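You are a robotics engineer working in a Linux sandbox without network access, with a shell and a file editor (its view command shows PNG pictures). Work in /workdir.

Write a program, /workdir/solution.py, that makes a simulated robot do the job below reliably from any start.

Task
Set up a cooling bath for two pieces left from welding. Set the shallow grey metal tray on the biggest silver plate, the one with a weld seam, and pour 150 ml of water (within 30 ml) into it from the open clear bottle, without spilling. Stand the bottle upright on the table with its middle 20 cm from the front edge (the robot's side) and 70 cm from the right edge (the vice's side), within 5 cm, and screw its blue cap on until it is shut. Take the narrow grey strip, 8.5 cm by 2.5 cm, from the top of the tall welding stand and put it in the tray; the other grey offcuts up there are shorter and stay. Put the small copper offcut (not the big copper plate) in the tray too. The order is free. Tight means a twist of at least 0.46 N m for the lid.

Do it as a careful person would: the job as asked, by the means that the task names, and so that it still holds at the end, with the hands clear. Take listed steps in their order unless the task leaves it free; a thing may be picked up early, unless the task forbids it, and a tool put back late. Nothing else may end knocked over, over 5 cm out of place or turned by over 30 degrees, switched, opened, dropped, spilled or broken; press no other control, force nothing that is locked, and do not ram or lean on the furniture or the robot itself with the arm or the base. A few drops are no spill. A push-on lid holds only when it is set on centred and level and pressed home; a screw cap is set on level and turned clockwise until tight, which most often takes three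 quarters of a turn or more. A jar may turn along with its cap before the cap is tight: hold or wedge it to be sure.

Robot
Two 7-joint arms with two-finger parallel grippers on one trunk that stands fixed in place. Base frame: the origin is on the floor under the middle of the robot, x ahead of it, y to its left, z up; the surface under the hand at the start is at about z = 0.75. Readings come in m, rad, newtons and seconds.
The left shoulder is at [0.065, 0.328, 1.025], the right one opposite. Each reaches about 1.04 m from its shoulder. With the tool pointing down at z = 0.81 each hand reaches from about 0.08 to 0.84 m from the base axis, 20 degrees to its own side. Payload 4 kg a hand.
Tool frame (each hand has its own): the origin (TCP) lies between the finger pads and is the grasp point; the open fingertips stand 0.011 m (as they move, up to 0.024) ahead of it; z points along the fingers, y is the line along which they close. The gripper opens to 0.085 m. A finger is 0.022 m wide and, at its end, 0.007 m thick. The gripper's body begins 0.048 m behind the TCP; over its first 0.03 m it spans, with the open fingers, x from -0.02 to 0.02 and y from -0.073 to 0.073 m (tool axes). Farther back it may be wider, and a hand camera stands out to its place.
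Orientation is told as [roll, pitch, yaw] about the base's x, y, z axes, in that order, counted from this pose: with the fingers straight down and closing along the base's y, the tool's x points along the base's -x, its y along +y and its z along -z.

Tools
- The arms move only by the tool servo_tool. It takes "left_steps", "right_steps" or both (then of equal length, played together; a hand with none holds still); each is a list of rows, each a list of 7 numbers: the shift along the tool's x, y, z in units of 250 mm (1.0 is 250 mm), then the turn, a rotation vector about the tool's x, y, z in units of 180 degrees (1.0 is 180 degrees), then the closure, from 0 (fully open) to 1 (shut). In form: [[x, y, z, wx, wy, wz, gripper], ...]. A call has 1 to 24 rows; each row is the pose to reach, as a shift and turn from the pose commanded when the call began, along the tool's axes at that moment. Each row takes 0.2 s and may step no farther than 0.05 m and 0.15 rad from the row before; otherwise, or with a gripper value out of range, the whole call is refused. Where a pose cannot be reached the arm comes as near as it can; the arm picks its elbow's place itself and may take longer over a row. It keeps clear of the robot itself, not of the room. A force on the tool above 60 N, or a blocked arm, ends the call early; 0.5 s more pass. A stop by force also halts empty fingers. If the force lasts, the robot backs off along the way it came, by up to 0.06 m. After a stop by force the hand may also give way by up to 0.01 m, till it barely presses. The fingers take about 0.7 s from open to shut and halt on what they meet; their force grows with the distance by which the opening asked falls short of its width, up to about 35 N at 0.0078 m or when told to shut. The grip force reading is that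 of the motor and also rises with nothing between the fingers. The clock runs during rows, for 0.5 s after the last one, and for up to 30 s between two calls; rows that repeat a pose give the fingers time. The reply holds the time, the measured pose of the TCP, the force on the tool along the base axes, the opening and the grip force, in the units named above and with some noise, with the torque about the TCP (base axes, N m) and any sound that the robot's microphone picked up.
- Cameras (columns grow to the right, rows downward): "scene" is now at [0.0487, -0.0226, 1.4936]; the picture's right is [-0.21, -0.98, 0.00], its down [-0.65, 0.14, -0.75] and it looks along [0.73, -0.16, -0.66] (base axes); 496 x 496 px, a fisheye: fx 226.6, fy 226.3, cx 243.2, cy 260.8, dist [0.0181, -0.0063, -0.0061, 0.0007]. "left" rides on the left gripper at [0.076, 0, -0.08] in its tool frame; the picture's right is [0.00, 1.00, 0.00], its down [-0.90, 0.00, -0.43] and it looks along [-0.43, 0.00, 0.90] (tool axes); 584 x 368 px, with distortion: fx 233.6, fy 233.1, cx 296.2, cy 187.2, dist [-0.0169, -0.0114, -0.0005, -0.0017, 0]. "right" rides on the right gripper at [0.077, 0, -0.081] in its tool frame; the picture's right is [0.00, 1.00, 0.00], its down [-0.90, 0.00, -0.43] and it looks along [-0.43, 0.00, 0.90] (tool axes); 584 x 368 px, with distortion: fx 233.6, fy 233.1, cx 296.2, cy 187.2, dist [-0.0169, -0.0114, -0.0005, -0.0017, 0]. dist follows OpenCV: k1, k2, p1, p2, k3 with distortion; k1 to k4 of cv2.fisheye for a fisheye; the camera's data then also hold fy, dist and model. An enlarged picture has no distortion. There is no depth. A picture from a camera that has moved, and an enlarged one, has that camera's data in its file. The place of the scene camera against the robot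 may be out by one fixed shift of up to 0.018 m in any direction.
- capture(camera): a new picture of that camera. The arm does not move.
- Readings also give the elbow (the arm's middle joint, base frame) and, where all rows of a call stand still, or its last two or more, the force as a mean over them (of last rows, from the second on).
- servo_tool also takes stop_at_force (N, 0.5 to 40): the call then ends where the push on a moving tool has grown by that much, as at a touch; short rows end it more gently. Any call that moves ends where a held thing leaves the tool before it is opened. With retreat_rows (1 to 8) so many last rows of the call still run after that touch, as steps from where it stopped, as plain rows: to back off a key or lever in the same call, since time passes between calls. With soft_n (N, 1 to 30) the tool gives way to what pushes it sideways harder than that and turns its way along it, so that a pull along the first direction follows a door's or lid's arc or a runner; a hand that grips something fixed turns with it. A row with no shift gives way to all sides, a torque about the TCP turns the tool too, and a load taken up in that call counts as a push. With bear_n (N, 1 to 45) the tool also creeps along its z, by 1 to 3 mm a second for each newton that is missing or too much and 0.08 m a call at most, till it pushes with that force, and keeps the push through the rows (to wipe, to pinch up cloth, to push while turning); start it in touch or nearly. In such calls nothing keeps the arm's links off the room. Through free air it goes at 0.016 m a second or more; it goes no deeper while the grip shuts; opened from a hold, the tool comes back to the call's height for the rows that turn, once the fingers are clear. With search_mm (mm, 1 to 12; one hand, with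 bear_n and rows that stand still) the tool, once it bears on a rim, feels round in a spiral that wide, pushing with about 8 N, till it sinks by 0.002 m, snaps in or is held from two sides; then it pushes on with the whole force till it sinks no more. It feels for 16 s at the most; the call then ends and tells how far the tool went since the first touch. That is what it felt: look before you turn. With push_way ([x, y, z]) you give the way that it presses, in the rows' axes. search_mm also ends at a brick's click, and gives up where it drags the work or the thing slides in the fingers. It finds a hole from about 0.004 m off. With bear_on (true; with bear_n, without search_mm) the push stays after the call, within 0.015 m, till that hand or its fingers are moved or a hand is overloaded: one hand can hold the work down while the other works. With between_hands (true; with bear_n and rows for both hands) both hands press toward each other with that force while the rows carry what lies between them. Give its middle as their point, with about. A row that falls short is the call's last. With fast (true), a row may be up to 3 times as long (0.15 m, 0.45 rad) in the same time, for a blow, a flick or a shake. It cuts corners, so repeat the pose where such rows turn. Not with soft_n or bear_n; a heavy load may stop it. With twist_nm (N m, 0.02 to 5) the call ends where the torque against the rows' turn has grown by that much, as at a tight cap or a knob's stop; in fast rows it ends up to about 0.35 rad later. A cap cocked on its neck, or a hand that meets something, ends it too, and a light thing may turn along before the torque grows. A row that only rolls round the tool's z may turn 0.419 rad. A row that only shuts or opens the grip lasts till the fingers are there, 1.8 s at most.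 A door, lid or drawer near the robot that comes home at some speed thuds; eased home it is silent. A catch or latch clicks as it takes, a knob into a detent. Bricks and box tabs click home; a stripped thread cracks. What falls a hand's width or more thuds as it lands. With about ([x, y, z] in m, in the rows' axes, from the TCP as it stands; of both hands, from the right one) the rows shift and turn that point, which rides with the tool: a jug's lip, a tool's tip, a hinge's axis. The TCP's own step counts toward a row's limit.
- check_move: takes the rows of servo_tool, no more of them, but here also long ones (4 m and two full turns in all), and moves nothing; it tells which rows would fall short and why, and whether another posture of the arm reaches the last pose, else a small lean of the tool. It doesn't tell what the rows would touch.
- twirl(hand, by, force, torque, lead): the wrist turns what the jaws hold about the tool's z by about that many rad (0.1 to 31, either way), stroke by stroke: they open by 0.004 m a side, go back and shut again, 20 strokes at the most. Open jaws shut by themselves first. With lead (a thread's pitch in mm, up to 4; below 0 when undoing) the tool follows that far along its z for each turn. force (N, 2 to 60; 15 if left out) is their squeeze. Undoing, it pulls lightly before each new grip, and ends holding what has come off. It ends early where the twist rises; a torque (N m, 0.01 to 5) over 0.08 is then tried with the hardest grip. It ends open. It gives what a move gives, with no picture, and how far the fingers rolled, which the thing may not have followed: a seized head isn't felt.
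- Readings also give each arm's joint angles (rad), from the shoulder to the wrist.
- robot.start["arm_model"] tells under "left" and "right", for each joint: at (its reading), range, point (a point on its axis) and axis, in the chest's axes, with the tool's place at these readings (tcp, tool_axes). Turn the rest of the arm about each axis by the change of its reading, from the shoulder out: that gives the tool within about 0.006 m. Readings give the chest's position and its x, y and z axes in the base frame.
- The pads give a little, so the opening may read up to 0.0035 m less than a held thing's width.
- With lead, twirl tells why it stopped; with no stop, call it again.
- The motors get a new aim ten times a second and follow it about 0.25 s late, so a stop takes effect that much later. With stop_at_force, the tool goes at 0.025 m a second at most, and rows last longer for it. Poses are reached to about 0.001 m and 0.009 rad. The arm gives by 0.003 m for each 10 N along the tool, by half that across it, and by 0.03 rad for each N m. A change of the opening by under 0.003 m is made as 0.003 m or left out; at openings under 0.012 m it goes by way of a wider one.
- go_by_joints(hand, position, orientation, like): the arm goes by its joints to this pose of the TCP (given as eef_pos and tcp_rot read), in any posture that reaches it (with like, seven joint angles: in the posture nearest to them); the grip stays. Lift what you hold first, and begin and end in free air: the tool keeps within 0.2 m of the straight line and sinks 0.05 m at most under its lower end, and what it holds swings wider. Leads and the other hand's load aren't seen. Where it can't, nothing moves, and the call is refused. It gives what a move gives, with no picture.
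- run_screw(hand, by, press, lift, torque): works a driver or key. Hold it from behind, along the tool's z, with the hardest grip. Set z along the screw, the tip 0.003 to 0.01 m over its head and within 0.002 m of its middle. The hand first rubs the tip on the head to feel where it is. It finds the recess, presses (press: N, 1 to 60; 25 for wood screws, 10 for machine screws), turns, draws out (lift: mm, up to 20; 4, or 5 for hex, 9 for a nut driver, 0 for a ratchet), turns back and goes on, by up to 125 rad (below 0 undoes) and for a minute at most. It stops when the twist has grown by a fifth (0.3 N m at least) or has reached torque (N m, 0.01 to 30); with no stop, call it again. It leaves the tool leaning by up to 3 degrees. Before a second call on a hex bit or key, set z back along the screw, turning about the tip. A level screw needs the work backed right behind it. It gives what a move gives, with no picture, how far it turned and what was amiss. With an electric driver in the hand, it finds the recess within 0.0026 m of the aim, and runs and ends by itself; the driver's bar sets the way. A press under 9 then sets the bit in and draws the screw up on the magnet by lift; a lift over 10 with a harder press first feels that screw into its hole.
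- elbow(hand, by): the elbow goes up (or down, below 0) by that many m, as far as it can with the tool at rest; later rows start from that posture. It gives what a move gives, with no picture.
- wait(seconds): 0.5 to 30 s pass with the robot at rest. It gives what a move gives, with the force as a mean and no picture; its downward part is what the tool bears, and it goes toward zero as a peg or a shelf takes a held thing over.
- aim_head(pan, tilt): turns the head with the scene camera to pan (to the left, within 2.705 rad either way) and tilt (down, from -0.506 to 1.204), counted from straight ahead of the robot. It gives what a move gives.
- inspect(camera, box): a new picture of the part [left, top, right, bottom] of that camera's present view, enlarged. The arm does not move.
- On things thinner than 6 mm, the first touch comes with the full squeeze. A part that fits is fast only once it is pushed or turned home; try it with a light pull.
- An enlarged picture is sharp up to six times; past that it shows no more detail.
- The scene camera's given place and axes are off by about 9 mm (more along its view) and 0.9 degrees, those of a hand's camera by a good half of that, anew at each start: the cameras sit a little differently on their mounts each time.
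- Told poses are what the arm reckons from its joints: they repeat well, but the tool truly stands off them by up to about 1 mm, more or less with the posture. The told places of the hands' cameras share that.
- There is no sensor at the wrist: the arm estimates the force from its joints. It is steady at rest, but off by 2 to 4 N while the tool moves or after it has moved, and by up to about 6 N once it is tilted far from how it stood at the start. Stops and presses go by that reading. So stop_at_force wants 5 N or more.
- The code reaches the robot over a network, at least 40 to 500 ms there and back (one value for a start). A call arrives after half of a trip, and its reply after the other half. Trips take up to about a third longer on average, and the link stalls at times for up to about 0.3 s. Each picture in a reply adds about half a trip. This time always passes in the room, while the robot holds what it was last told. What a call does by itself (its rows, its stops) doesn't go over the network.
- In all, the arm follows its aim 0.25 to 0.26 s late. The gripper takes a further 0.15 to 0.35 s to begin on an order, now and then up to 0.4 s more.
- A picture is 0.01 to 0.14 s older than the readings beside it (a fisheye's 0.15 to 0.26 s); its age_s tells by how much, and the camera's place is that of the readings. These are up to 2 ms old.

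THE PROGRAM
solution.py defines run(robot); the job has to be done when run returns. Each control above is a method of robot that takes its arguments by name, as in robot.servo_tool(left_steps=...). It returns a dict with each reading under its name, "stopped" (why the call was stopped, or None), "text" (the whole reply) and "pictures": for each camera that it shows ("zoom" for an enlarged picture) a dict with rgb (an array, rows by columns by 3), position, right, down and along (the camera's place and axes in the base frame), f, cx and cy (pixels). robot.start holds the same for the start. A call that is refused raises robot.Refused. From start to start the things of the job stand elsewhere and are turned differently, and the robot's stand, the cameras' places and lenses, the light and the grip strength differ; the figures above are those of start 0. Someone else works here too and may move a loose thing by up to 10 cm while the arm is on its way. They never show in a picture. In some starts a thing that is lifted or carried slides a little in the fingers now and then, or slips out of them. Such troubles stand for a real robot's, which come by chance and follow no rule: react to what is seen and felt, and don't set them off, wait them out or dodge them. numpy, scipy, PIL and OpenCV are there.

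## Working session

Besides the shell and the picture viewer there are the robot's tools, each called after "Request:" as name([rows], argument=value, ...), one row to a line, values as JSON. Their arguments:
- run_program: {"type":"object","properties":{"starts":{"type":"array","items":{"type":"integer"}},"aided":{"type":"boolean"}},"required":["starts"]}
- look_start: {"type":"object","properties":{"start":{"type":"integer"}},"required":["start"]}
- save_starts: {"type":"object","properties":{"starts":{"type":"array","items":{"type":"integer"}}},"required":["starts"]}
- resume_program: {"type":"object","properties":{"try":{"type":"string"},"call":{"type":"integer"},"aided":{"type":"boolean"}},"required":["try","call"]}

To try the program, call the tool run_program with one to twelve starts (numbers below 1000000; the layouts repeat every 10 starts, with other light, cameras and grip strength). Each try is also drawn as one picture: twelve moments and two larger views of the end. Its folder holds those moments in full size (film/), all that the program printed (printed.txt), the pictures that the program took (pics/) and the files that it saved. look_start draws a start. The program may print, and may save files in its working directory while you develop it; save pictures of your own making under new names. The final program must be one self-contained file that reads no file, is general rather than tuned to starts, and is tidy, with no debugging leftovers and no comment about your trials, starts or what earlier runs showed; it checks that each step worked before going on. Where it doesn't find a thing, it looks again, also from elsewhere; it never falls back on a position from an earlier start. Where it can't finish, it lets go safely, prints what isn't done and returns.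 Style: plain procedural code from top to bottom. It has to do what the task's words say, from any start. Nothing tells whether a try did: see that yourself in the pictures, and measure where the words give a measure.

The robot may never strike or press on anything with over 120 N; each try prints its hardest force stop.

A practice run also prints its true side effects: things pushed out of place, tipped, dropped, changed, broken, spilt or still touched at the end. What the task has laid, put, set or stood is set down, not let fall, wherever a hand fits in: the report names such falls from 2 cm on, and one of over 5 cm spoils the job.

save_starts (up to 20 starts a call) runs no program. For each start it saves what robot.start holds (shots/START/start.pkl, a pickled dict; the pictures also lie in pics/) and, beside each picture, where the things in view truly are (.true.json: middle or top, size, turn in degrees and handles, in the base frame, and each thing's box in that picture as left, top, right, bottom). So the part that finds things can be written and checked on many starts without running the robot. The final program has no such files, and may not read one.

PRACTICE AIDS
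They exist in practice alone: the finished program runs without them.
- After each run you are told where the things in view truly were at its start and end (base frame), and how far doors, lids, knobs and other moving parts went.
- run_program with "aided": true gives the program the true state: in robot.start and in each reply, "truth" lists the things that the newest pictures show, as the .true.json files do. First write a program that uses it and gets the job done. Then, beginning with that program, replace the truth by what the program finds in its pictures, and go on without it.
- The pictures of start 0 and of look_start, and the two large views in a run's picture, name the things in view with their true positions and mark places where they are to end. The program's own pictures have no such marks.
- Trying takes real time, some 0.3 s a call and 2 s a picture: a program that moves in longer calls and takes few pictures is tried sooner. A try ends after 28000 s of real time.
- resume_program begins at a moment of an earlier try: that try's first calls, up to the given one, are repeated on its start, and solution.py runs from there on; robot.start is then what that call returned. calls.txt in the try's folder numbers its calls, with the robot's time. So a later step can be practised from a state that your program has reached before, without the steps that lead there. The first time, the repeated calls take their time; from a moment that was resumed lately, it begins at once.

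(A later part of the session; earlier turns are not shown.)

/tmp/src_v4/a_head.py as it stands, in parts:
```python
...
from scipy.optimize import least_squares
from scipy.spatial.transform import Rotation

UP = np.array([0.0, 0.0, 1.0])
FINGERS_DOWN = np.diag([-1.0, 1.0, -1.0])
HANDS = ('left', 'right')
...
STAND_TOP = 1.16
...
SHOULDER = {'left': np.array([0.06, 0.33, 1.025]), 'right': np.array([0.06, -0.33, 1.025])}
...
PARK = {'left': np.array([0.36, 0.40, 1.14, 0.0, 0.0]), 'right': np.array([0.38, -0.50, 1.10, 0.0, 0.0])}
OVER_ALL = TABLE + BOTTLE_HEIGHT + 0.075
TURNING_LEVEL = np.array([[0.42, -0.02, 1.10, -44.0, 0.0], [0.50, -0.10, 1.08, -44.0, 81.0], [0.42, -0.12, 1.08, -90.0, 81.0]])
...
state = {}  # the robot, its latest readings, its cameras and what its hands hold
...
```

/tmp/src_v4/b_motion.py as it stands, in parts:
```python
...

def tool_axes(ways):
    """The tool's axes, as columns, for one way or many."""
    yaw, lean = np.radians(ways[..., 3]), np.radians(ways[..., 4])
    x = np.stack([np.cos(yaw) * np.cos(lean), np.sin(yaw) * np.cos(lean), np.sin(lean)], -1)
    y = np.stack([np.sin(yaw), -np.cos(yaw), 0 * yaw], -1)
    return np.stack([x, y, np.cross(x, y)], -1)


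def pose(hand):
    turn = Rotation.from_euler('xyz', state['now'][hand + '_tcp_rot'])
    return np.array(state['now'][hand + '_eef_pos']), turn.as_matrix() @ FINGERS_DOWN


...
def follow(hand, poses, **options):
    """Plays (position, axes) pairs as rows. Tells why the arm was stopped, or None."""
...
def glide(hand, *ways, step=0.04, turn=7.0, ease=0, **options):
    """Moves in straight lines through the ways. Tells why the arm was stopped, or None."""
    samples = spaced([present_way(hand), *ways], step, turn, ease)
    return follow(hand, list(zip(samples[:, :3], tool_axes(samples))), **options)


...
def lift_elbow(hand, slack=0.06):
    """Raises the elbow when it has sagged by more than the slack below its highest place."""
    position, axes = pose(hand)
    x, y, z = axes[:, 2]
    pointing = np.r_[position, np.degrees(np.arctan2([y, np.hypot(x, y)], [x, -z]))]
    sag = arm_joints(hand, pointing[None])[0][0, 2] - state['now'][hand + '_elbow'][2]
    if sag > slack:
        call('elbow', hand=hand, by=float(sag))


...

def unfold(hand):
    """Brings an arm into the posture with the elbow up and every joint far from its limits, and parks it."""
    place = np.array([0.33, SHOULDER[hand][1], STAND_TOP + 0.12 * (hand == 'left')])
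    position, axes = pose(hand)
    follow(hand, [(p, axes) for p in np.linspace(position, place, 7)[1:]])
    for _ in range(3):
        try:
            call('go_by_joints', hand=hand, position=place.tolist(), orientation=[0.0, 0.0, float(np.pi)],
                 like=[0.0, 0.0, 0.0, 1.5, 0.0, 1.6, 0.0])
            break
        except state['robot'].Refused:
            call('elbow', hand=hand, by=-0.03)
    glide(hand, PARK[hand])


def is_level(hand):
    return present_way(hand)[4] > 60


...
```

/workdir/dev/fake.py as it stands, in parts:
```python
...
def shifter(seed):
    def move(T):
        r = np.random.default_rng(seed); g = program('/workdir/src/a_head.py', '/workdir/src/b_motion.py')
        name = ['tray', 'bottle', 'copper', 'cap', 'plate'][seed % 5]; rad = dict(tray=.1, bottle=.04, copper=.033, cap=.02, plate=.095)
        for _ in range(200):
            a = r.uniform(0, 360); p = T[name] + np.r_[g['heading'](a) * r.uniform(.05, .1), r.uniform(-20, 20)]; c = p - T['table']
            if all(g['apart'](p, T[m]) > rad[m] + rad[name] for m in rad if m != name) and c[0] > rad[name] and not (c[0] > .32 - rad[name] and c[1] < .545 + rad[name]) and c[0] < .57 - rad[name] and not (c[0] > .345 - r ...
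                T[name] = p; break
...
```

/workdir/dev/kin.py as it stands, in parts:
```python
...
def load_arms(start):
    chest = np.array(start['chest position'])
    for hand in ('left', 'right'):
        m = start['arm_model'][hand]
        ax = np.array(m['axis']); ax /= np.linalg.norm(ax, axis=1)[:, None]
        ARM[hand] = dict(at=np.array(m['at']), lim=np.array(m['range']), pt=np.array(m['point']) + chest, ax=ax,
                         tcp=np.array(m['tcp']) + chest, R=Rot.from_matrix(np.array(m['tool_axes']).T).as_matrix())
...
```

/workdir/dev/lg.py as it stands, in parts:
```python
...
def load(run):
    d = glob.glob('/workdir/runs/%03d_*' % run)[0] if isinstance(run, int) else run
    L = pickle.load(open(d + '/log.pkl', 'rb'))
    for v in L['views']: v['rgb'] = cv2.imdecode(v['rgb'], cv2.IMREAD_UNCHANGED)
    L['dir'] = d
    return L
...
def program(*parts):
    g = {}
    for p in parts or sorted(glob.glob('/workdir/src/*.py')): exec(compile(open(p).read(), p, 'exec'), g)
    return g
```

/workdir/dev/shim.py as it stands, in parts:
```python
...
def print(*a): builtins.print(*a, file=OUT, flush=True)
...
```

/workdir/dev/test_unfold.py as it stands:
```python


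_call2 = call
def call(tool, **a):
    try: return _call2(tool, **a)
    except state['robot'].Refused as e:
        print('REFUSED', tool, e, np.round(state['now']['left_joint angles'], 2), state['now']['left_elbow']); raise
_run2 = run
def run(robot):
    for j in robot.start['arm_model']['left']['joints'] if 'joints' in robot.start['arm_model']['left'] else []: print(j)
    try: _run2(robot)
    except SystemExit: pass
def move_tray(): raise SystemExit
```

```bash
cd /workdir; export OMP_NUM_THREADS=1; python - <<'E'
def sub(p,*pairs):
    s=open(p).read()
    for a,b in pairs:
        assert s.count(a)==1,a; s=s.replace(a,b)
    open(p,'w').write(s)
s=open('src/b_motion.py').read()
old=s[s.index('def unfold(hand):'):s.index('def is_level(hand):')]
new='''def recentre_joints(hand, way):
    """Goes by the joints to the way, with the elbow up and every joint far from its limits. Tells whether it could."""
    turn = Rotation.from_matrix(tool_axes(way) @ FINGERS_DOWN).as_euler('xyz')
    for _ in range(3):
        try:
            call('go_by_joints', hand=hand, position=way[:3].tolist(), orientation=turn.tolist(),
                 like=[0.0, 0.0, 0.0, 1.5, 0.0, 1.6, 0.0])
            return True
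        except state['robot'].Refused:
            call('elbow', hand=hand, by=-0.03)
    return False


def unfold(hand):
    """Unwinds an arm and parks it. A wrist that has flipped over is turned back where it is nearly straight."""
    high = np.array([0.33, SHOULDER[hand][1], STAND_TOP + 0.12 * (hand == 'left'), 0.0, 0.0])
    position, axes = pose(hand)
    follow(hand, [(p, axes) for p in np.linspace(position, high[:3], 7)[1:]])
    if not recentre_joints(hand, high):
        glide(hand, WRIST_STRAIGHT[hand])
        recentre_joints(hand, WRIST_STRAIGHT[hand])
        glide(hand, high)
    glide(hand, PARK[hand])


'''
sub('src/b_motion.py',(old,new))
sub('src/a_head.py',("OVER_ALL = ","WRIST_STRAIGHT = {'left': np.array([0.50, 0.03, 1.26, -34.0, 60.0]), 'right': np.array([0.50, -0.10, 1.26, 28.0, 60.0])}\nOVER_ALL = "))
import sys,pickle; sys.path.insert(0,'dev')
import numpy as np, kin
from lg import program
g=program(); kin.load_arms(pickle.load(open('shots/6/start.pkl','rb')))
print(kin.ARM['left']['lim'].round(2).tolist())
for h in ('left','right'):
    w=g['WRIST_STRAIGHT'][h]; q,e=kin.ik(h,w[:3],g['tool_axes'](w),[0,0,0,1.5,0,1.6,0],rest=0); print(h,q.round(2),round(e,4),[np.round(x,2) for x in g['arm_joints'](h,w[None])])
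print(g['Rotation'].from_matrix(g['tool_axes'](np.zeros(5))@g['FINGERS_DOWN']).as_euler('xyz'))
E
cat src/*.py dev/shim.py dev/test_unfold.py > solution.py
```

```text
[[-3.05, 3.05], [-2.2, 2.2], [-3.05, 3.05], [0.03, 2.53], [-3.05, 3.05], [-2.04, 2.04], [-3.05, 3.05]]
left [ 0.6  -0.12 -0.    1.78  0.01  0.43 -0.01] 0.0 [array([[0.02, 0.36, 1.44]]), array([[0.28, 0.18, 1.41]]), array([0.16])]
right [ 0.46 -0.2  -0.    1.85 -0.05  0.45  0.05] 0.0 [array([[-0.01, -0.37,  1.44]]), array([[ 0.26, -0.23,  1.41]]), array([0.16])]
[0.         0.         3.14159265]
```

Request:
run_program(starts=[7766], aided=true)

```text
start 7766: the program ran to its end; ended at 187 s after 92 calls; force stops 0; side effects: none; picture: runs/037_start7766/film.png
truly, at the start (base frame, m): sample tray middle [0.425, 0.283, 0.765], turned 17.0 degrees; welded sample plate middle [0.651, -0.136, 0.753], turned 83.0 degrees; water bottle middle [0.452, -0.023, 0.859], turned 168.0 degrees; welding table middle [0.947, -0.076, 0.375], turned -90.0 degrees; run-off strip middle [0.622, 0.347, 1.161], turned -90.0 degrees; copper offcut middle [0.263, -0.108, 0.752], turned -178.0 degrees; stainless shim middle [0.617, 0.425, 1.161], turned -76.0 degrees; steel offcut middle [0.715, 0.357, 1.162], turned -86.0 degrees; air valve middle [0.44, 0.491, 0.814], turned to 0.0 degrees (shut 0.0, open 90.0); lid middle [0.42, -0.27, 0.758], turned -90.0 degrees; steel offcut middle [0.775, 0.364, 1.161], turned -88.0 degrees; jig lever middle [0.33, 0.601, 0.819], turned to 0.0 degrees (shut 0.0, open 90.0); scouring pad middle [0.56, -0.34, 0.761]; marker pen middle [0.54, -0.52, 0.759], turned -75.0 degrees
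truly, at the end (base frame, m): sample tray middle [0.425, 0.283, 0.765], turned 17.0 degrees; welded sample plate middle [0.651, -0.136, 0.753], turned 83.0 degrees; water bottle middle [0.452, -0.023, 0.859], turned 168.0 degrees; welding table middle [0.947, -0.076, 0.375], turned -90.0 degrees; run-off strip middle [0.452, 0.292, 0.755], turned -163.0 degrees; copper offcut middle [0.397, 0.276, 0.756], turned -163.0 degrees; stainless shim middle [0.617, 0.425, 1.161], turned -76.0 degrees; air valve middle [0.44, 0.491, 0.814], turned to 0.0 degrees (shut 0.0, open 90.0); steel offcut middle [0.715, 0.357, 1.162], turned -86.0 degrees; jig lever middle [0.33, 0.601, 0.819], turned to 0.0 degrees (shut 0.0, open 90.0); marker pen middle [0.54, -0.52, 0.759], turned -75.0 degrees; lid middle [0.42, -0.27, 0.758], turned -90.0 degrees; scouring pad middle [0.56, -0.34, 0.761]; steel offcut middle [0.775, 0.364, 1.161], turned -88.0 degrees; vice screw handle middle [0.534, -0.779, 0.816], turned to 0.0 degrees (shut 0.0, open 2448.0); vice jaw middle [0.603, -0.76, 0.822], slid to 0.0 (shut 0.0, open 0.034)
truly, parts that move: air valve turns from 0 (shut) to 90 (open) degrees: 0 at the start, 0 to 0 on the way, 0 at the end; jig lever turns from 0 (shut) to 90 (open) degrees: 0 at the start, 0 to 0 on the way, 0 at the end; vice screw handle turns from 0 (shut) to 2448 (open) degrees: 0 at the start, 0 to 0 on the way, 0 at the end; vice jaw slides from 0 (shut) to 34 (open) mm: 0 at the start, 0 to 0 on the way, 0 at the end
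```

```bash
cd /workdir; cp /tmp/final_v4.py solution.py; grep -vE "find#|truth" runs/037_start7766/log.txt | awk 'NR<9 || NR>45' | cut -c1-200 | head -48
```

```text
>> survey []
>> unfold ['left']
1 2.3 servo l 6 [0.3299, 0.3309, 1.28] [-179.9    0. ] w 0.0852 Fz -0.3 q [-1.7, -0.1, -1.5, 1.1, -0.1, 2.1, -3.0] ez 1.4439  
2 11.7 go_by l 0 [0.3294, 0.3302, 1.2795] [0.3 0.1] w 0.0852 Fz 0.4 q [-0.5, -0.0, -0.5, 1.1, -0.0, 2.0, 0.0] ez 1.4451  
3 13.1 servo l 4 [0.36, 0.3996, 1.1398] [-0.2 -0.2] w 0.0852 Fz -0.2 q [-0.6, -0.0, -0.3, 1.6, -0.0, 1.6, 0.2] ez 1.4461  
>> unfold ['right']
4 14.9 servo r 6 [0.3298, -0.3301, 1.1598] [ 1.799e+02 -1.000e-01] w 0.0852 Fz 1.0 q [1.7, -0.5, 1.0, 1.6, 0.4, 1.8, 2.5] ez 1.401  
5 22.8 go_by r 0 [0.3302, -0.3306, 1.1601] [ 0.3 -0. ] w 0.0852 Fz 1.8 q [-0.1, -0.1, -0.0, 1.6, -0.0, 1.7, 0.0] ez 1.4429  
54 125.6 servo l 17 [0.3596, 0.3997, 1.1405] [0. 0.] w 0.0365 Fz 0.0 q [-2.0, -0.1, -1.6, 1.5, 3.0, -1.6, -2.7] ez 1.442  
>> unfold ['left']
55 128.0 servo l 6 [0.3302, 0.3297, 1.2793] [-0.1  0.1] w 0.0365 Fz 1.4 q [-1.7, -0.1, -1.5, 1.1, 3.1, -2.1, -3.0] ez 1.4441  
REFUSED go_by_joints it found no way there; nothing moved [-1.7  -0.08 -1.49  1.09  3.06 -2.05 -2.98] [0.0542, 0.29, 1.4441]
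56 130.1 elbow l 0 [0.3302, 0.33, 1.2793] [-0.1  0.1] w 0.0365 Fz 1.6 q [-1.7, -0.1, -1.5, 1.1, 3.1, -2.1, -3.0] ez 1.4441  
REFUSED go_by_joints it found no way there; nothing moved [-1.7  -0.08 -1.49  1.09  3.06 -2.05 -2.98] [0.0542, 0.29, 1.4441]
57 132.1 elbow l 0 [0.3302, 0.33, 1.2793] [-0.1  0.1] w 0.0365 Fz 1.4 q [-1.7, -0.1, -1.5, 1.1, 3.1, -2.1, -3.0] ez 1.4441  
REFUSED go_by_joints it found no way there; nothing moved [-1.7  -0.08 -1.49  1.09  3.06 -2.05 -2.98] [0.0542, 0.29, 1.4441]
58 134.1 elbow l 0 [0.3302, 0.33, 1.2793] [-0.1  0.1] w 0.0365 Fz 1.6 q [-1.7, -0.1, -1.5, 1.1, 3.1, -2.1, -3.0] ez 1.4441  
59 137.1 servo l 10 [0.4995, 0.0292, 1.2604] [-34.   59.8] w 0.0365 Fz 0.5 q [-1.1, -0.5, -1.0, 1.7, 1.9, -0.9, -2.2] ez 1.3951  
60 147.1 go_by l 0 [0.5, 0.03, 1.2598] [-34.1  59.9] w 0.0365 Fz -1.1 q [-0.8, -0.2, -1.0, 1.8, -0.8, 0.6, 0.7] ez 1.4309  
61 149.8 servo l 10 [0.3295, 0.3299, 1.2813] [0.1 0.6] w 0.0365 Fz 0.8 q [-1.0, -0.0, -0.9, 1.1, -0.0, 2.0, 0.0] ez 1.4448  
62 151.4 servo l 5 [0.359, 0.3993, 1.1395] [-0.1 -0.4] w 0.0365 Fz -0.4 q [-1.0, 0.0, -0.8, 1.6, 0.0, 1.6, 0.2] ez 1.446  
>> fetch_piece ['copper']
65 152.9 servo l 1 [0.359, 0.3994, 1.1396] [-0.1 -0.2] w 0.0365 Fz 0.1 q [-1.0, 0.0, -0.8, 1.6, 0.0, 1.6, 0.2] ez 1.4459  
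66 157.4 servo l 18 [0.2624, -0.0879, 0.8508] [-88.7   0.1] w 0.0365 Fz 0.6 q [0.5, 0.8, -1.0, 1.7, 0.8, 1.1, -0.3] ez 1.3082  
67 159.5 elbow l 0 [0.2623, -0.0877, 0.8514] [-88.8   0.2] w 0.0365 Fz 1.1 q [0.9, 0.6, -0.3, 1.7, 0.2, 0.8, 0.2] ez 1.37  
70 161.7 servo l 2 [0.2622, -0.1081, 0.8088] [-89.2  -0. ] w 0.0365 Fz -0.4 q [1.0, 0.7, -0.3, 1.7, 0.3, 0.8, 0.2] ez 1.343  
71 163.4 servo l 6 [0.2601, -0.1079, 0.7793] [-89.2   0.1] w 0.0365 Fz -1.2 q [1.0, 0.8, -0.3, 1.7, 0.3, 0.7, 0.2] ez 1.3292  
>> touch_down ['left']
72 165.2 servo l 10 [0.2614, -0.1072, 0.773] [-89.1   0. ] w 0.0365 Fz 2.1 q [1.0, 0.8, -0.3, 1.7, 0.3, 0.7, 0.2] ez 1.325 stopped in row 6 (left hand): the force on the tool changed by as much as w 
<< touch_down -0.0014
73 165.9 servo l 1 [0.2606, -0.1073, 0.7732] [-88.8   0.1] w 0.0365 Fz 0.4 q [1.0, 0.8, -0.3, 1.7, 0.3, 0.7, 0.2] ez 1.3259  
74 167.1 servo l 1 [0.2605, -0.1077, 0.7741] [-88.8   0.1] w 0.0259 Fz 2.4 q [1.0, 0.8, -0.3, 1.7, 0.3, 0.7, 0.2] ez 1.3272  
>> lay_in_tray ['left', 'copper']
75 168.9 servo l 6 [0.2612, -0.1074, 0.8131] [-88.8   0.1] w 0.0259 Fz -0.4 q [1.0, 0.7, -0.3, 1.7, 0.3, 0.8, 0.2] ez 1.345  
77 174.4 servo l 24 [0.3965, 0.2751, 0.8164] [-73.6  -0. ] w 0.0259 Fz -1.1 q [-0.1, 0.5, -0.3, 2.2, 0.3, 0.5, 0.9] ez 1.3969  
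80 176.3 servo l 3 [0.3952, 0.2758, 0.7913] [-73.7   0.1] w 0.0259 Fz 0.1 q [-0.0, 0.5, -0.2, 2.2, 0.3, 0.4, 0.8] ez 1.3851  
>> touch_down ['left']
81 178.8 servo l 15 [0.3965, 0.2761, 0.7782] [-73.6   0.1] w 0.0259 Fz -1.6 q [-0.0, 0.6, -0.2, 2.2, 0.3, 0.4, 0.8] ez 1.3769 stopped in row 10 (left hand): the force on the tool changed by as much as
<< touch_down 0.0011
82 180.2 servo l 1 [0.3965, 0.2762, 0.7782] [-73.1   0.1] w 0.036 Fz -1.3 q [-0.0, 0.6, -0.2, 2.2, 0.3, 0.4, 0.8] ez 1.3769  
83 181.8 servo l 5 [0.3913, 0.2954, 0.8533] [-73.3   0. ] w 0.036 Fz 0.7 q [-0.2, 0.4, -0.3, 2.1, 0.2, 0.6, 1.0] ez 1.4139  
<< lay_in_tray True
86 186.6 servo l 16 [0.359, 0.4008, 1.1394] [-0.  0.] w 0.036 Fz 1.9 q [-0.4, -0.0, -0.2, 1.6, -0.0, 1.6, 0.2] ez 1.4459  
END {'table': [0.1987, -0.8473, 0.75, -0.0364], 'bottle': [0.451, -0.0222, 0.75, 0.0], 'tray': [0.4236, 0.2837, 0.75, 16.5], 'plate': [0.6491, -0.1347, 0.75, 82.5], 'cap': [0.4185, -0.2687, 0.75, 0.0]
```

```bash
cd /workdir && ls && cmp solution.py /tmp/final_v4.py && echo same && diff -r src /tmp/src_v4; cat dev/build.sh; wc -l solution.py
```

```text
__pycache__
dev
pics
runs
shots
solution.py
src
start0
same
diff -r src/a_head.py /tmp/src_v4/a_head.py
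58d57
< WRIST_STRAIGHT = {'left': np.array([0.50, 0.03, 1.26, -34.0, 60.0]), 'right': np.array([0.50, -0.10, 1.26, 28.0, 60.0])}
diff -r src/b_motion.py /tmp/src_v4/b_motion.py
289,291c289,293
< def recentre_joints(hand, way):
<     """Goes by the joints to the way, with the elbow up and every joint far from its limits. Tells whether it could."""
<     turn = Rotation.from_matrix(tool_axes(way) @ FINGERS_DOWN).as_euler('xyz')
---
> def unfold(hand):
>     """Brings an arm into the posture with the elbow up and every joint far from its limits, and parks it."""
>     place = np.array([0.33, SHOULDER[hand][1], STAND_TOP + 0.12 * (hand == 'left')])
>     position, axes = pose(hand)
>     follow(hand, [(p, axes) for p in np.linspace(position, place, 7)[1:]])
294c296
<             call('go_by_joints', hand=hand, position=way[:3].tolist(), orientation=turn.tolist(),
---
>             call('go_by_joints', hand=hand, position=place.tolist(), orientation=[0.0, 0.0, float(np.pi)],
296c298
<             return True
---
>             break
299,310d300
<     return False
< 
< 
< def unfold(hand):
<     """Unwinds an arm and parks it. A wrist that has flipped over is turned back where it is nearly straight."""
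<     high = np.array([0.33, SHOULDER[hand][1], STAND_TOP + 0.12 * (hand == 'left'), 0.0, 0.0])
<     position, axes = pose(hand)
<     follow(hand, [(p, axes) for p in np.linspace(position, high[:3], 7)[1:]])
<     if not recentre_joints(hand, high):
<         glide(hand, WRIST_STRAIGHT[hand])
<         recentre_joints(hand, WRIST_STRAIGHT[hand])
<         glide(hand, high)
#!/bin/sh
cd /workdir
case "$1" in
 log) cat src/*.py dev/shim.py > solution.py;;
 final) cat src/*.py > solution.py;;
esac
python -m py_compile solution.py
1877 solution.py
```

```bash
cd /workdir && sh dev/build.sh final && cp solution.py /tmp/final_v5.py && rm -rf /tmp/src_v5 && cp -r src /tmp/src_v5 && sed -n 1,420p solution.py
```

```text
"""Sets up a cooling bath on a welding table with a two-armed robot.

The strip and the copper offcut go into the tray, the tray goes onto the welded plate, 150 ml
of water are poured in, and the bottle is stood at its place and capped.

Lengths are in metres in the robot's base frame, angles in degrees and volumes in millilitres.
A "way" is a tool pose [x, y, z, yaw, lean]: the fingers lean from straight down towards the
heading yaw, and the hand camera rides on that side. A "spot" is a thing's [x, y, z, yaw], with
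z the height of what it lies on and yaw the heading of its long side.
"""
from itertools import product

import cv2
import numpy as np
from scipy import ndimage
from scipy.optimize import least_squares
from scipy.spatial.transform import Rotation

UP = np.array([0.0, 0.0, 1.0])
FINGERS_DOWN = np.diag([-1.0, 1.0, -1.0])
HANDS = ('left', 'right')

# The job.
WATER_ML = 150.0
BOTTLE_FROM_CORNER = np.array([0.20, 0.70])
CAP_TORQUE = 0.7

# The furniture and the things: length, width and height.
TABLE = 0.75
STAND_TOP = 1.16
HOLE_PITCH = 0.1055
SIZE = {'tray': (0.16, 0.13, 0.03), 'plate': (0.16, 0.11, 0.006), 'strip': (0.085, 0.026, 0.002),
        'copper': (0.06, 0.026, 0.004), 'cap': (0.038, 0.038, 0.016), 'ring': (0.038, 0.038, 0.0016),
        'rim': (0.1576, 0.1276, 0.0295)}
TRAY_WALL = 0.003
PIECES = ('strip', 'copper')
PINCH_LEANS = {'strip': (30, 20, 40, 10), 'copper': (0, 10, 20, 30, 40)}  # upright fingers ride over the thin strip
BOTTLE_RADIUS, BOTTLE_BORE, BOTTLE_HEIGHT = 0.04, 0.039, 0.218
RING_HEIGHT, CAP_SEAT, CAP_SHUT = 0.2012, 0.209, 0.2055
BEVEL = {'cap': 0.0009, 'ring': 0.0004}
LEAST_FIT = {'tray': 0.47, 'plate': 0.73, 'strip': 0.64, 'copper': 0.72, 'cap': 0.35, 'bottle': 0.38, 'ring': 0.3,
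             'seen again': 0.55}

# What is fixed to the table or stays on it: ranges of x, y and z from the table's front right corner.
STAND_PARTS = {'stand top': ((0.345, 1.5), (1.165, 1.35), (0.36, 0.44)),
               'front legs': ((0.345, 0.40), (1.205, 1.35), (0.0, 0.44)),
               'back legs': ((0.535, 1.5), (1.19, 1.35), (0.0, 0.44))}
KEEP_OUT = {'stand': ((0.345, 1.5), (1.165, 1.35), (0.0, 0.44)), 'jig': ((0.05, 0.30), (1.28, 1.56), (0.0, 0.08)),
            'tools': ((0.32, 1.5), (0.0, 0.545), (0.0, 0.05)), 'back': ((0.57, 1.5), (0.0, 1.2), (0.0, 0.05)),
            'coupons': ((0.35, 0.57), (0.865, 1.067), (0.0, 0.001)), **STAND_PARTS}

# The robot.
FULL_OPENING = 0.085
UPPER_ARM, FOREARM, WRIST_TO_TCP = 0.421, 0.314, 0.309
SHOULDER = {'left': np.array([0.06, 0.33, 1.025]), 'right': np.array([0.06, -0.33, 1.025])}
MIDDLE_YAW = {'left': -35.0, 'right': 30.0}
PARK = {'left': np.array([0.36, 0.40, 1.14, 0.0, 0.0]), 'right': np.array([0.38, -0.50, 1.10, 0.0, 0.0])}
WRIST_STRAIGHT = {'left': np.array([0.50, 0.03, 1.26, -34.0, 60.0]), 'right': np.array([0.50, -0.10, 1.26, 28.0, 60.0])}
OVER_ALL = TABLE + BOTTLE_HEIGHT + 0.075
TURNING_LEVEL = np.array([[0.42, -0.02, 1.10, -44.0, 0.0], [0.50, -0.10, 1.08, -44.0, 81.0], [0.42, -0.12, 1.08, -90.0, 81.0]])

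# Handling the bottle: the grips' heights over its foot, their lean, and its gap to the table when carried.
POURING_GRIP, CAPPING_GRIP, GRIP_LEAN = 0.123, 0.095, 81.0
CARRY_GAP = 0.028
# Its bore holds this much per metre of level. The levels: what it keeps after one pour lying level,
# how much less for each degree beyond, and what a second pour at the same tilt drains.
ML_PER_METRE = 1e6 * np.pi * BOTTLE_BORE ** 2
LEVEL_KEPT, LEVEL_PER_DEGREE, LEVEL_DRAINED = 0.0575, 0.0054, 0.001

state = {}  # the robot, its latest readings, its cameras and what its hands hold
world = {}  # where each thing was last seen


# ---------------------------------------------------------------- moving the arms

def call(tool, **arguments):
    """Uses one of the robot's controls and keeps its readings, which are taken afresh if the call is refused."""
    robot = state['robot']
    try:
        reply = getattr(robot, tool)(**arguments)
    except robot.Refused:
        state['now'].update(robot.wait(seconds=0.5))
        raise
    state['now'].update(reply)
    return reply


def wrap(angle, period, middle=0.0):
    return (angle - middle + period / 2) % period - period / 2 + middle


def heading(yaw):
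    return np.array([np.cos(np.radians(yaw)), np.sin(np.radians(yaw)), 0.0])


def apart(a, b):
    """The level distance between two places."""
    return float(np.hypot(a[0] - b[0], a[1] - b[1]))


def raised(way, by):
    return way + np.array([0.0, 0.0, by, 0.0, 0.0])


def tool_axes(ways):
    """The tool's axes, as columns, for one way or many."""
    yaw, lean = np.radians(ways[..., 3]), np.radians(ways[..., 4])
    x = np.stack([np.cos(yaw) * np.cos(lean), np.sin(yaw) * np.cos(lean), np.sin(lean)], -1)
    y = np.stack([np.sin(yaw), -np.cos(yaw), 0 * yaw], -1)
    return np.stack([x, y, np.cross(x, y)], -1)


def pose(hand):
    turn = Rotation.from_euler('xyz', state['now'][hand + '_tcp_rot'])
    return np.array(state['now'][hand + '_eef_pos']), turn.as_matrix() @ FINGERS_DOWN


def present_way(hand):
    position, axes = pose(hand)
    yaw = np.degrees(np.arctan2(axes[0, 1], -axes[1, 1]))
    lean = np.degrees(np.arctan2(axes[2, 0], -axes[2, 2]))
    return np.r_[position, wrap(yaw, 360, MIDDLE_YAW[hand]), lean]


def other_hand(hand):
    return 'left' if hand == 'right' else 'right'


def opening(hand):
    return state['now'][hand + '_grip_width']


def tip_reach(width):
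    """How far the fingertips, which close on an arc, stand ahead of the TCP."""
    return np.sqrt(0.057 ** 2 - (width / 2 - 0.005) ** 2) - 0.032


def set_grip(hand, width):
    """Opens or shuts the fingers and tells the opening that they came to."""
    state['closure'][hand] = float(np.clip(1 - width / FULL_OPENING, 0, 1))
    call('servo_tool', **{hand + '_steps': [[0, 0, 0, 0, 0, 0, state['closure'][hand]]]})
    return opening(hand)


def follow(hand, poses, **options):
    """Plays (position, axes) pairs as rows. Tells why the arm was stopped, or None."""
    position, axes = pose(hand)
    for first in range(0, len(poses), 24):
        part = poses[first:first + 24]
        rows = [[*(axes.T @ (p - position) / 0.25).tolist(),
                 *(Rotation.from_matrix(axes.T @ a).as_rotvec() / np.pi).tolist(),
                 state['closure'][hand]] for p, a in part]
        stopped = call('servo_tool', **{hand + '_steps': rows}, **options)['stopped']
        if stopped:
            return stopped
        position, axes = part[-1]
    return None


def spaced(ways, step, turn, ease=0):
    """Ways along a polyline, at most step and turn apart, starting and ending slowly over ease rows."""
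    ways = np.array(ways)
    change = np.diff(ways, axis=0)
    rows = np.maximum(np.linalg.norm(change[:, :3], axis=1) / step, np.hypot(*change[:, 3:].T) / turn)
    marks = np.r_[0, np.cumsum(rows + 1e-9)]
    count = int(np.ceil(marks[-1])) + ease
    speed = np.minimum(np.minimum(np.arange(1, count + 1), np.arange(count, 0, -1)), ease + 1)
    along = np.cumsum(speed) / speed.sum() * marks[-1]
    return np.stack([np.interp(along, marks, column) for column in ways.T], -1)


def glide(hand, *ways, step=0.04, turn=7.0, ease=0, **options):
    """Moves in straight lines through the ways. Tells why the arm was stopped, or None."""
    samples = spaced([present_way(hand), *ways], step, turn, ease)
    return follow(hand, list(zip(samples[:, :3], tool_axes(samples))), **options)


def touch_down(hand, way):
    """Feels down to the way and slightly past it. Tells how far above it the touch came, or None."""
    for force in (6, 9):
        stopped = glide(hand, raised(way, -0.015), step=0.002, stop_at_force=force)
        if not stopped:
            return None
        above = pose(hand)[0][2] - way[2]
        if above < 0.002:
            break
    return above


def lift_elbow(hand, slack=0.06):
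    """Raises the elbow when it has sagged by more than the slack below its highest place."""
    position, axes = pose(hand)
    x, y, z = axes[:, 2]
    pointing = np.r_[position, np.degrees(np.arctan2([y, np.hypot(x, y)], [x, -z]))]
    sag = arm_joints(hand, pointing[None])[0][0, 2] - state['now'][hand + '_elbow'][2]
    if sag > slack:
        call('elbow', hand=hand, by=float(sag))


# ---------------------------------------------------------------- keeping clear

def hand_balls(width):
    """Balls [x, y, z, radius] in the tool frame that cover the gripper, its camera and the wrist."""
    balls = [[0.074, 0, -0.092, 0.026], [0.045, 0, -0.10, 0.02]]
    balls += [[0, 0, z, 0.046] for z in (-0.10, -0.14, -0.18, -0.22, -0.26, -0.31)]
    for side in (-1, 1):
        balls += [[0, side * (width / 2 + 0.003), tip_reach(width) - 0.008, 0.011],
                  [0, side * (width / 2 + 0.006), -0.012, 0.014],
                  [0, side * (width / 2 + 0.014), -0.035, 0.017],
                  [0, side * (width / 4 + 0.033), -0.062, 0.022],
                  [0.05, side * 0.022, -0.17, 0.03]]
    return np.array(balls)


def arm_joints(hand, ways):
    """The elbow at its highest, the wrist, and how much reach is to spare, for each way."""
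    along = tool_axes(ways)[:, :, 2]
    wrist = ways[:, :3] - WRIST_TO_TCP * along
    span = np.linalg.norm(wrist - SHOULDER[hand], axis=1, keepdims=True)
    out = (wrist - SHOULDER[hand]) / span
    upward = UP - out * out[:, 2:]
    upward /= np.linalg.norm(upward, axis=1, keepdims=True)
    cosine = np.clip((UPPER_ARM ** 2 + span ** 2 - FOREARM ** 2) / (2 * UPPER_ARM * span), -1, 1)
    elbow = SHOULDER[hand] + UPPER_ARM * (cosine * out + np.sqrt(1 - cosine ** 2) * upward)
    bend = np.arccos(np.clip(np.sum((wrist - elbow) * along, axis=1) / FOREARM, -1, 1))
    bearing = np.degrees(np.arctan2(out[:, 1], out[:, 0]))
    spare = np.min([0.725 - span[:, 0], span[:, 0] - 0.25, 0.2 * (1.98 - bend),
                    0.001 * (165 - np.abs(ways[:, 3] - bearing))], axis=0)
    return elbow, wrist, spare


def robot_balls(hand):
    """Balls in the base frame that cover one arm as it stands, with what it holds."""
    position, axes = pose(hand)
    balls = np.vstack([hand_balls(opening(hand)), state['load'][hand]])
    balls[:, :3] = position + balls[:, :3] @ axes.T
    elbow, wrist = np.array(state['now'][hand + '_elbow']), position - WRIST_TO_TCP * axes[:, 2]
    links = np.vstack([np.linspace(SHOULDER[hand], elbow, 9), np.linspace(elbow, wrist, 7)])
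    return np.vstack([balls, np.c_[links, np.full(len(links), 0.055)]])


def thing_balls(name, spot):
    """Balls in the base frame that cover the bottle or the outline of a flat thing."""
    if name == 'bottle':
        heights = [0.025, 0.05, 0.08, 0.11, 0.14, 0.17, 0.2]
        return np.c_[spot[:3] + np.outer(heights, UP), [0.042] * 5 + [0.035, 0.022]]
    length, width, height = SIZE[name]
    radius = min(max(height, width) / 2, 0.016)
    u, v = np.meshgrid(np.linspace(-1, 1, 5) * (length / 2 - 0.7 * radius),
                       np.linspace(-1, 1, 5 if name == 'tray' else 1) * (width / 2 - 0.7 * radius) * (name == 'tray'))
    middles = spot[:3] + np.outer(u, heading(spot[3])) + np.outer(v, heading(spot[3] + 90)) + UP * height / 2
    return np.c_[middles, np.full(len(middles), radius)]


def in_tool_frame(balls, position, axes):
    return np.c_[(balls[:, :3] - position) @ axes, balls[:, 3]]


def on_table(from_front, from_right):
    """The place on the table at these distances from its front and right edges."""
    table = world['table']
    return table[:3] + from_front * heading(table[3]) + from_right * heading(table[3] + 90)


def obstacles(ignore):
    """Upright boxes (middle, yaw, half length, half width, corner radius, bottom, top) to stay out of."""
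    boxes = []
    for name, (xs, ys, zs) in KEEP_OUT.items():
        if name not in ignore:
            middle = on_table(np.mean(xs), np.mean(ys))[:2]
            boxes.append((middle, world['table'][3], np.ptp(xs) / 2, np.ptp(ys) / 2, 0.0, TABLE + zs[0], TABLE + zs[1]))
    for name in ('tray', 'cap', 'copper', 'strip', 'plate'):
        if name in world and name not in ignore and world[name][2] < TABLE + 0.05:
            spot, (length, width, height) = world[name], SIZE[name]
            boxes.append((spot[:2], spot[3], length / 2, width / 2, 0.0, TABLE, spot[2] + height))
    if 'bottle' in world and 'bottle' not in ignore:
        boxes.append((world['bottle'][:2], 0.0, 0.0, 0.0, BOTTLE_RADIUS, TABLE, TABLE + 0.18))
        boxes.append((world['bottle'][:2], 0.0, 0.0, 0.0, 0.025, TABLE, TABLE + BOTTLE_HEIGHT + 0.008))
    return boxes


def clearance(hand, ways, balls, ignore=()):
    """For each way, the least of: the gap to obstacles, that to the other arm, and the spare reach."""
    ways = np.atleast_2d(ways)
    elbow, wrist, spare = arm_joints(hand, ways)
    forearm = np.stack([elbow + (wrist - elbow) * share for share in (0, 0.25, 0.5, 0.75)], 1)
    points = ways[:, None, :3] + np.einsum('nij,mj->nmi', tool_axes(ways), balls[:, :3])
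    points, radii = np.concatenate([points, forearm], 1), np.r_[balls[:, 3], [0.05] * 4]
    gap = spare + 0.01 * (spare > 0)
    for middle, yaw, half_length, half_width, rounding, bottom, top in obstacles(ignore):
        offset = points[..., :2] - middle
        outside = np.hypot(np.maximum(np.abs(offset @ heading(yaw)[:2]) - half_length, 0),
                           np.maximum(np.abs(offset @ heading(yaw + 90)[:2]) - half_width, 0)) - rounding
        over = np.maximum(points[..., 2] - top, bottom - points[..., 2])
        distance = np.hypot(np.maximum(outside, 0), np.maximum(over, 0)) + np.minimum(np.maximum(outside, over), 0)
        low = top < TABLE + 0.06
        gap = np.minimum(gap, (distance - radii).min(1) * (3 if low else 1))
    if 'arm' not in ignore:
        other = robot_balls(other_hand(hand))
        distance = np.linalg.norm(points[:, :, None] - other[:, :3], axis=-1) - other[:, 3]
        gap = np.minimum(gap, (distance.min(2) - radii).min(1) - 0.01)
    return gap


def plan_route(hand, start, goal, levels, balls, ignore=()):
    """Ways from start to goal that cross at the first of the levels where there is room, and their cost."""
    generator = np.random.default_rng(0)
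    for rank, level in enumerate(levels):
        lifted, over = raised(start, max(level - start[2], 0)), raised(goal, max(level - goal[2], 0))
        best, best_cost = None, np.inf
        for trial in range(240):
            shares = np.sort(generator.uniform(0.1, 0.9, min(trial, 1 + trial % 2)))
            vias = lifted + np.outer(shares, over - lifted)
            vias[:, :2] += generator.normal(0, 0.11, (len(shares), 2))
            vias[:, 0] = np.maximum(vias[:, 0], world['table'][0] + 0.07)
            if trial % 3 == 2:
                vias[:, 2] = max(lifted[2], over[2])
            ways = [start, lifted, *vias, over, goal]
            samples = spaced(ways, 0.02, 10.0)
            if 0.01 * len(samples) >= best_cost:
                continue
            gap = clearance(hand, samples, balls, ignore)
            cost = 0.01 * len(samples) + np.sum(np.maximum(1 - gap / 0.04, 0) ** 2) * 0.2
            if gap.min() > 0 and cost < best_cost:
                best, best_cost = ways[1:], cost
        if best is not None:
            return best, best_cost + 5 * rank
    return None, np.inf


def travel(hand, goal, ignore=()):
    """Takes an empty hand to the goal, over everything that stands on the table."""
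    balls = hand_balls(opening(hand))
    for _ in range(3):
        start = present_way(hand)
        direct = spaced([start, goal], 0.02, 10.0)
        if apart(start, goal) < 0.06 and clearance(hand, direct, balls, ignore).min() > 0:
            ways = [goal]
        else:
            start = back_out(hand, balls, ignore)
            ways = plan_route(hand, start, goal, [OVER_ALL, STAND_TOP + 0.11, TABLE], balls, ignore)[0]
        if ways is None:
            raise RuntimeError('the %s hand has no free way' % hand)
        stopped = glide(hand, *ways)
        lift_elbow(hand)
        if not stopped and np.linalg.norm(pose(hand)[0] - goal[:3]) < 0.01:
            return
    raise RuntimeError('the %s hand did not get where it was sent' % hand)


def back_out(hand, balls, ignore):
    """Rises straight up while the hand stands too close to something to plan from there."""
    for _ in range(6):
        if clearance(hand, present_way(hand), balls, ignore)[0] > 0:
            break
        glide(hand, raised(present_way(hand), 0.04), step=0.02)
    return present_way(hand)


def recentre_joints(hand, way):
    """Goes by the joints to the way, with the elbow up and every joint far from its limits. Tells whether it could."""
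    turn = Rotation.from_matrix(tool_axes(way) @ FINGERS_DOWN).as_euler('xyz')
    for _ in range(3):
        try:
            call('go_by_joints', hand=hand, position=way[:3].tolist(), orientation=turn.tolist(),
                 like=[0.0, 0.0, 0.0, 1.5, 0.0, 1.6, 0.0])
            return True
        except state['robot'].Refused:
            call('elbow', hand=hand, by=-0.03)
    return False


def unfold(hand):
    """Unwinds an arm and parks it. A wrist that has flipped over is turned back where it is nearly straight."""
    high = np.array([0.33, SHOULDER[hand][1], STAND_TOP + 0.12 * (hand == 'left'), 0.0, 0.0])
    position, axes = pose(hand)
    follow(hand, [(p, axes) for p in np.linspace(position, high[:3], 7)[1:]])
    if not recentre_joints(hand, high):
        glide(hand, WRIST_STRAIGHT[hand])
        recentre_joints(hand, WRIST_STRAIGHT[hand])
        glide(hand, high)
    glide(hand, PARK[hand])


def is_level(hand):
    return present_way(hand)[4] > 60


def park(hand):
    """Takes an empty hand out of the way, pointing down, and unfolds its arm if that has wound itself up."""
    if is_level(hand):
        travel(hand, TURNING_LEVEL[2])
        glide(hand, TURNING_LEVEL[1], TURNING_LEVEL[0])
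        lift_elbow(hand)
    if np.abs(present_way(hand) - PARK[hand])[:3].max() > 0.02:
        travel(hand, PARK[hand])
        joints = state['now'][hand + '_joint angles']
        if abs(joints[0]) > 1.1 or joints[5] < 0:
            unfold(hand)


def turn_level():
    """Turns the left hand level, high over the table, with its elbow up."""
    if not is_level('left'):
        park('left')
        travel('left', TURNING_LEVEL[0])
        for way in TURNING_LEVEL[1:]:
            glide('left', way)
            lift_elbow('left')


# ---------------------------------------------------------------- gripping and carrying

def yaws_for(hand, yaw):
    """The headings within the wrist's range that equal yaw but for half turns."""
    options = wrap(yaw, 180, MIDDLE_YAW[hand]) + 180 * np.arange(-1, 2)
    return [float(option) for option in options if abs(option - MIDDLE_YAW[hand]) < 170]


def pinch_way(point, yaw, lean, width):
```

```bash
cd /workdir && (OMP_NUM_THREADS=1 timeout 500 python dev/fake.py 2>&1 | tail -15)
```

```text
('plain', 0, None) True 135 calls 363 s cpu 2 ml 142 off 0.000 search s,lay_in_t l s,lay_in_t l c,set_tray r,stand_bo [] []
('plain', 1, None) True 134 calls 365 s cpu 2 ml 141 off 0.000 search s,lay_in_t l s,lay_in_t l c,set_tray r,stand_bo [] []
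('plain', 2, None) True 136 calls 372 s cpu 3 ml 142 off 0.000 search s,lay_in_t l s,lay_in_t l c,set_tray r,stand_bo [] []
('plain', 3, None) True 134 calls 366 s cpu 4 ml 141 off 0.000 search s,lay_in_t l s,lay_in_t r c,set_tray r,stand_bo [] []
('plain', 4, None) True 136 calls 372 s cpu 2 ml 142 off 0.000 search s,lay_in_t l s,lay_in_t r c,set_tray r,stand_bo [] []
('plain', 5, None) True 132 calls 363 s cpu 4 ml 141 off 0.000 search s,lay_in_t l s,lay_in_t l c,set_tray r,stand_bo [] []
('plain', 6, None) True 134 calls 367 s cpu 4 ml 142 off 0.000 search s,lay_in_t l s,lay_in_t l c,set_tray r,stand_bo [] []
('plain', 7, None) True 135 calls 367 s cpu 3 ml 141 off 0.000 search s,lay_in_t l s,lay_in_t l c,set_tray r,stand_bo [] []
('plain', 8, None) True 134 calls 369 s cpu 2 ml 142 off 0.000 search s,lay_in_t l s,lay_in_t r c,set_tray r,stand_bo [] []
('plain', 9, None) True 134 calls 367 s cpu 4 ml 141 off 0.000 search s,lay_in_t l s,lay_in_t l c,set_tray r,stand_bo [] []
bad 0 of 10
```

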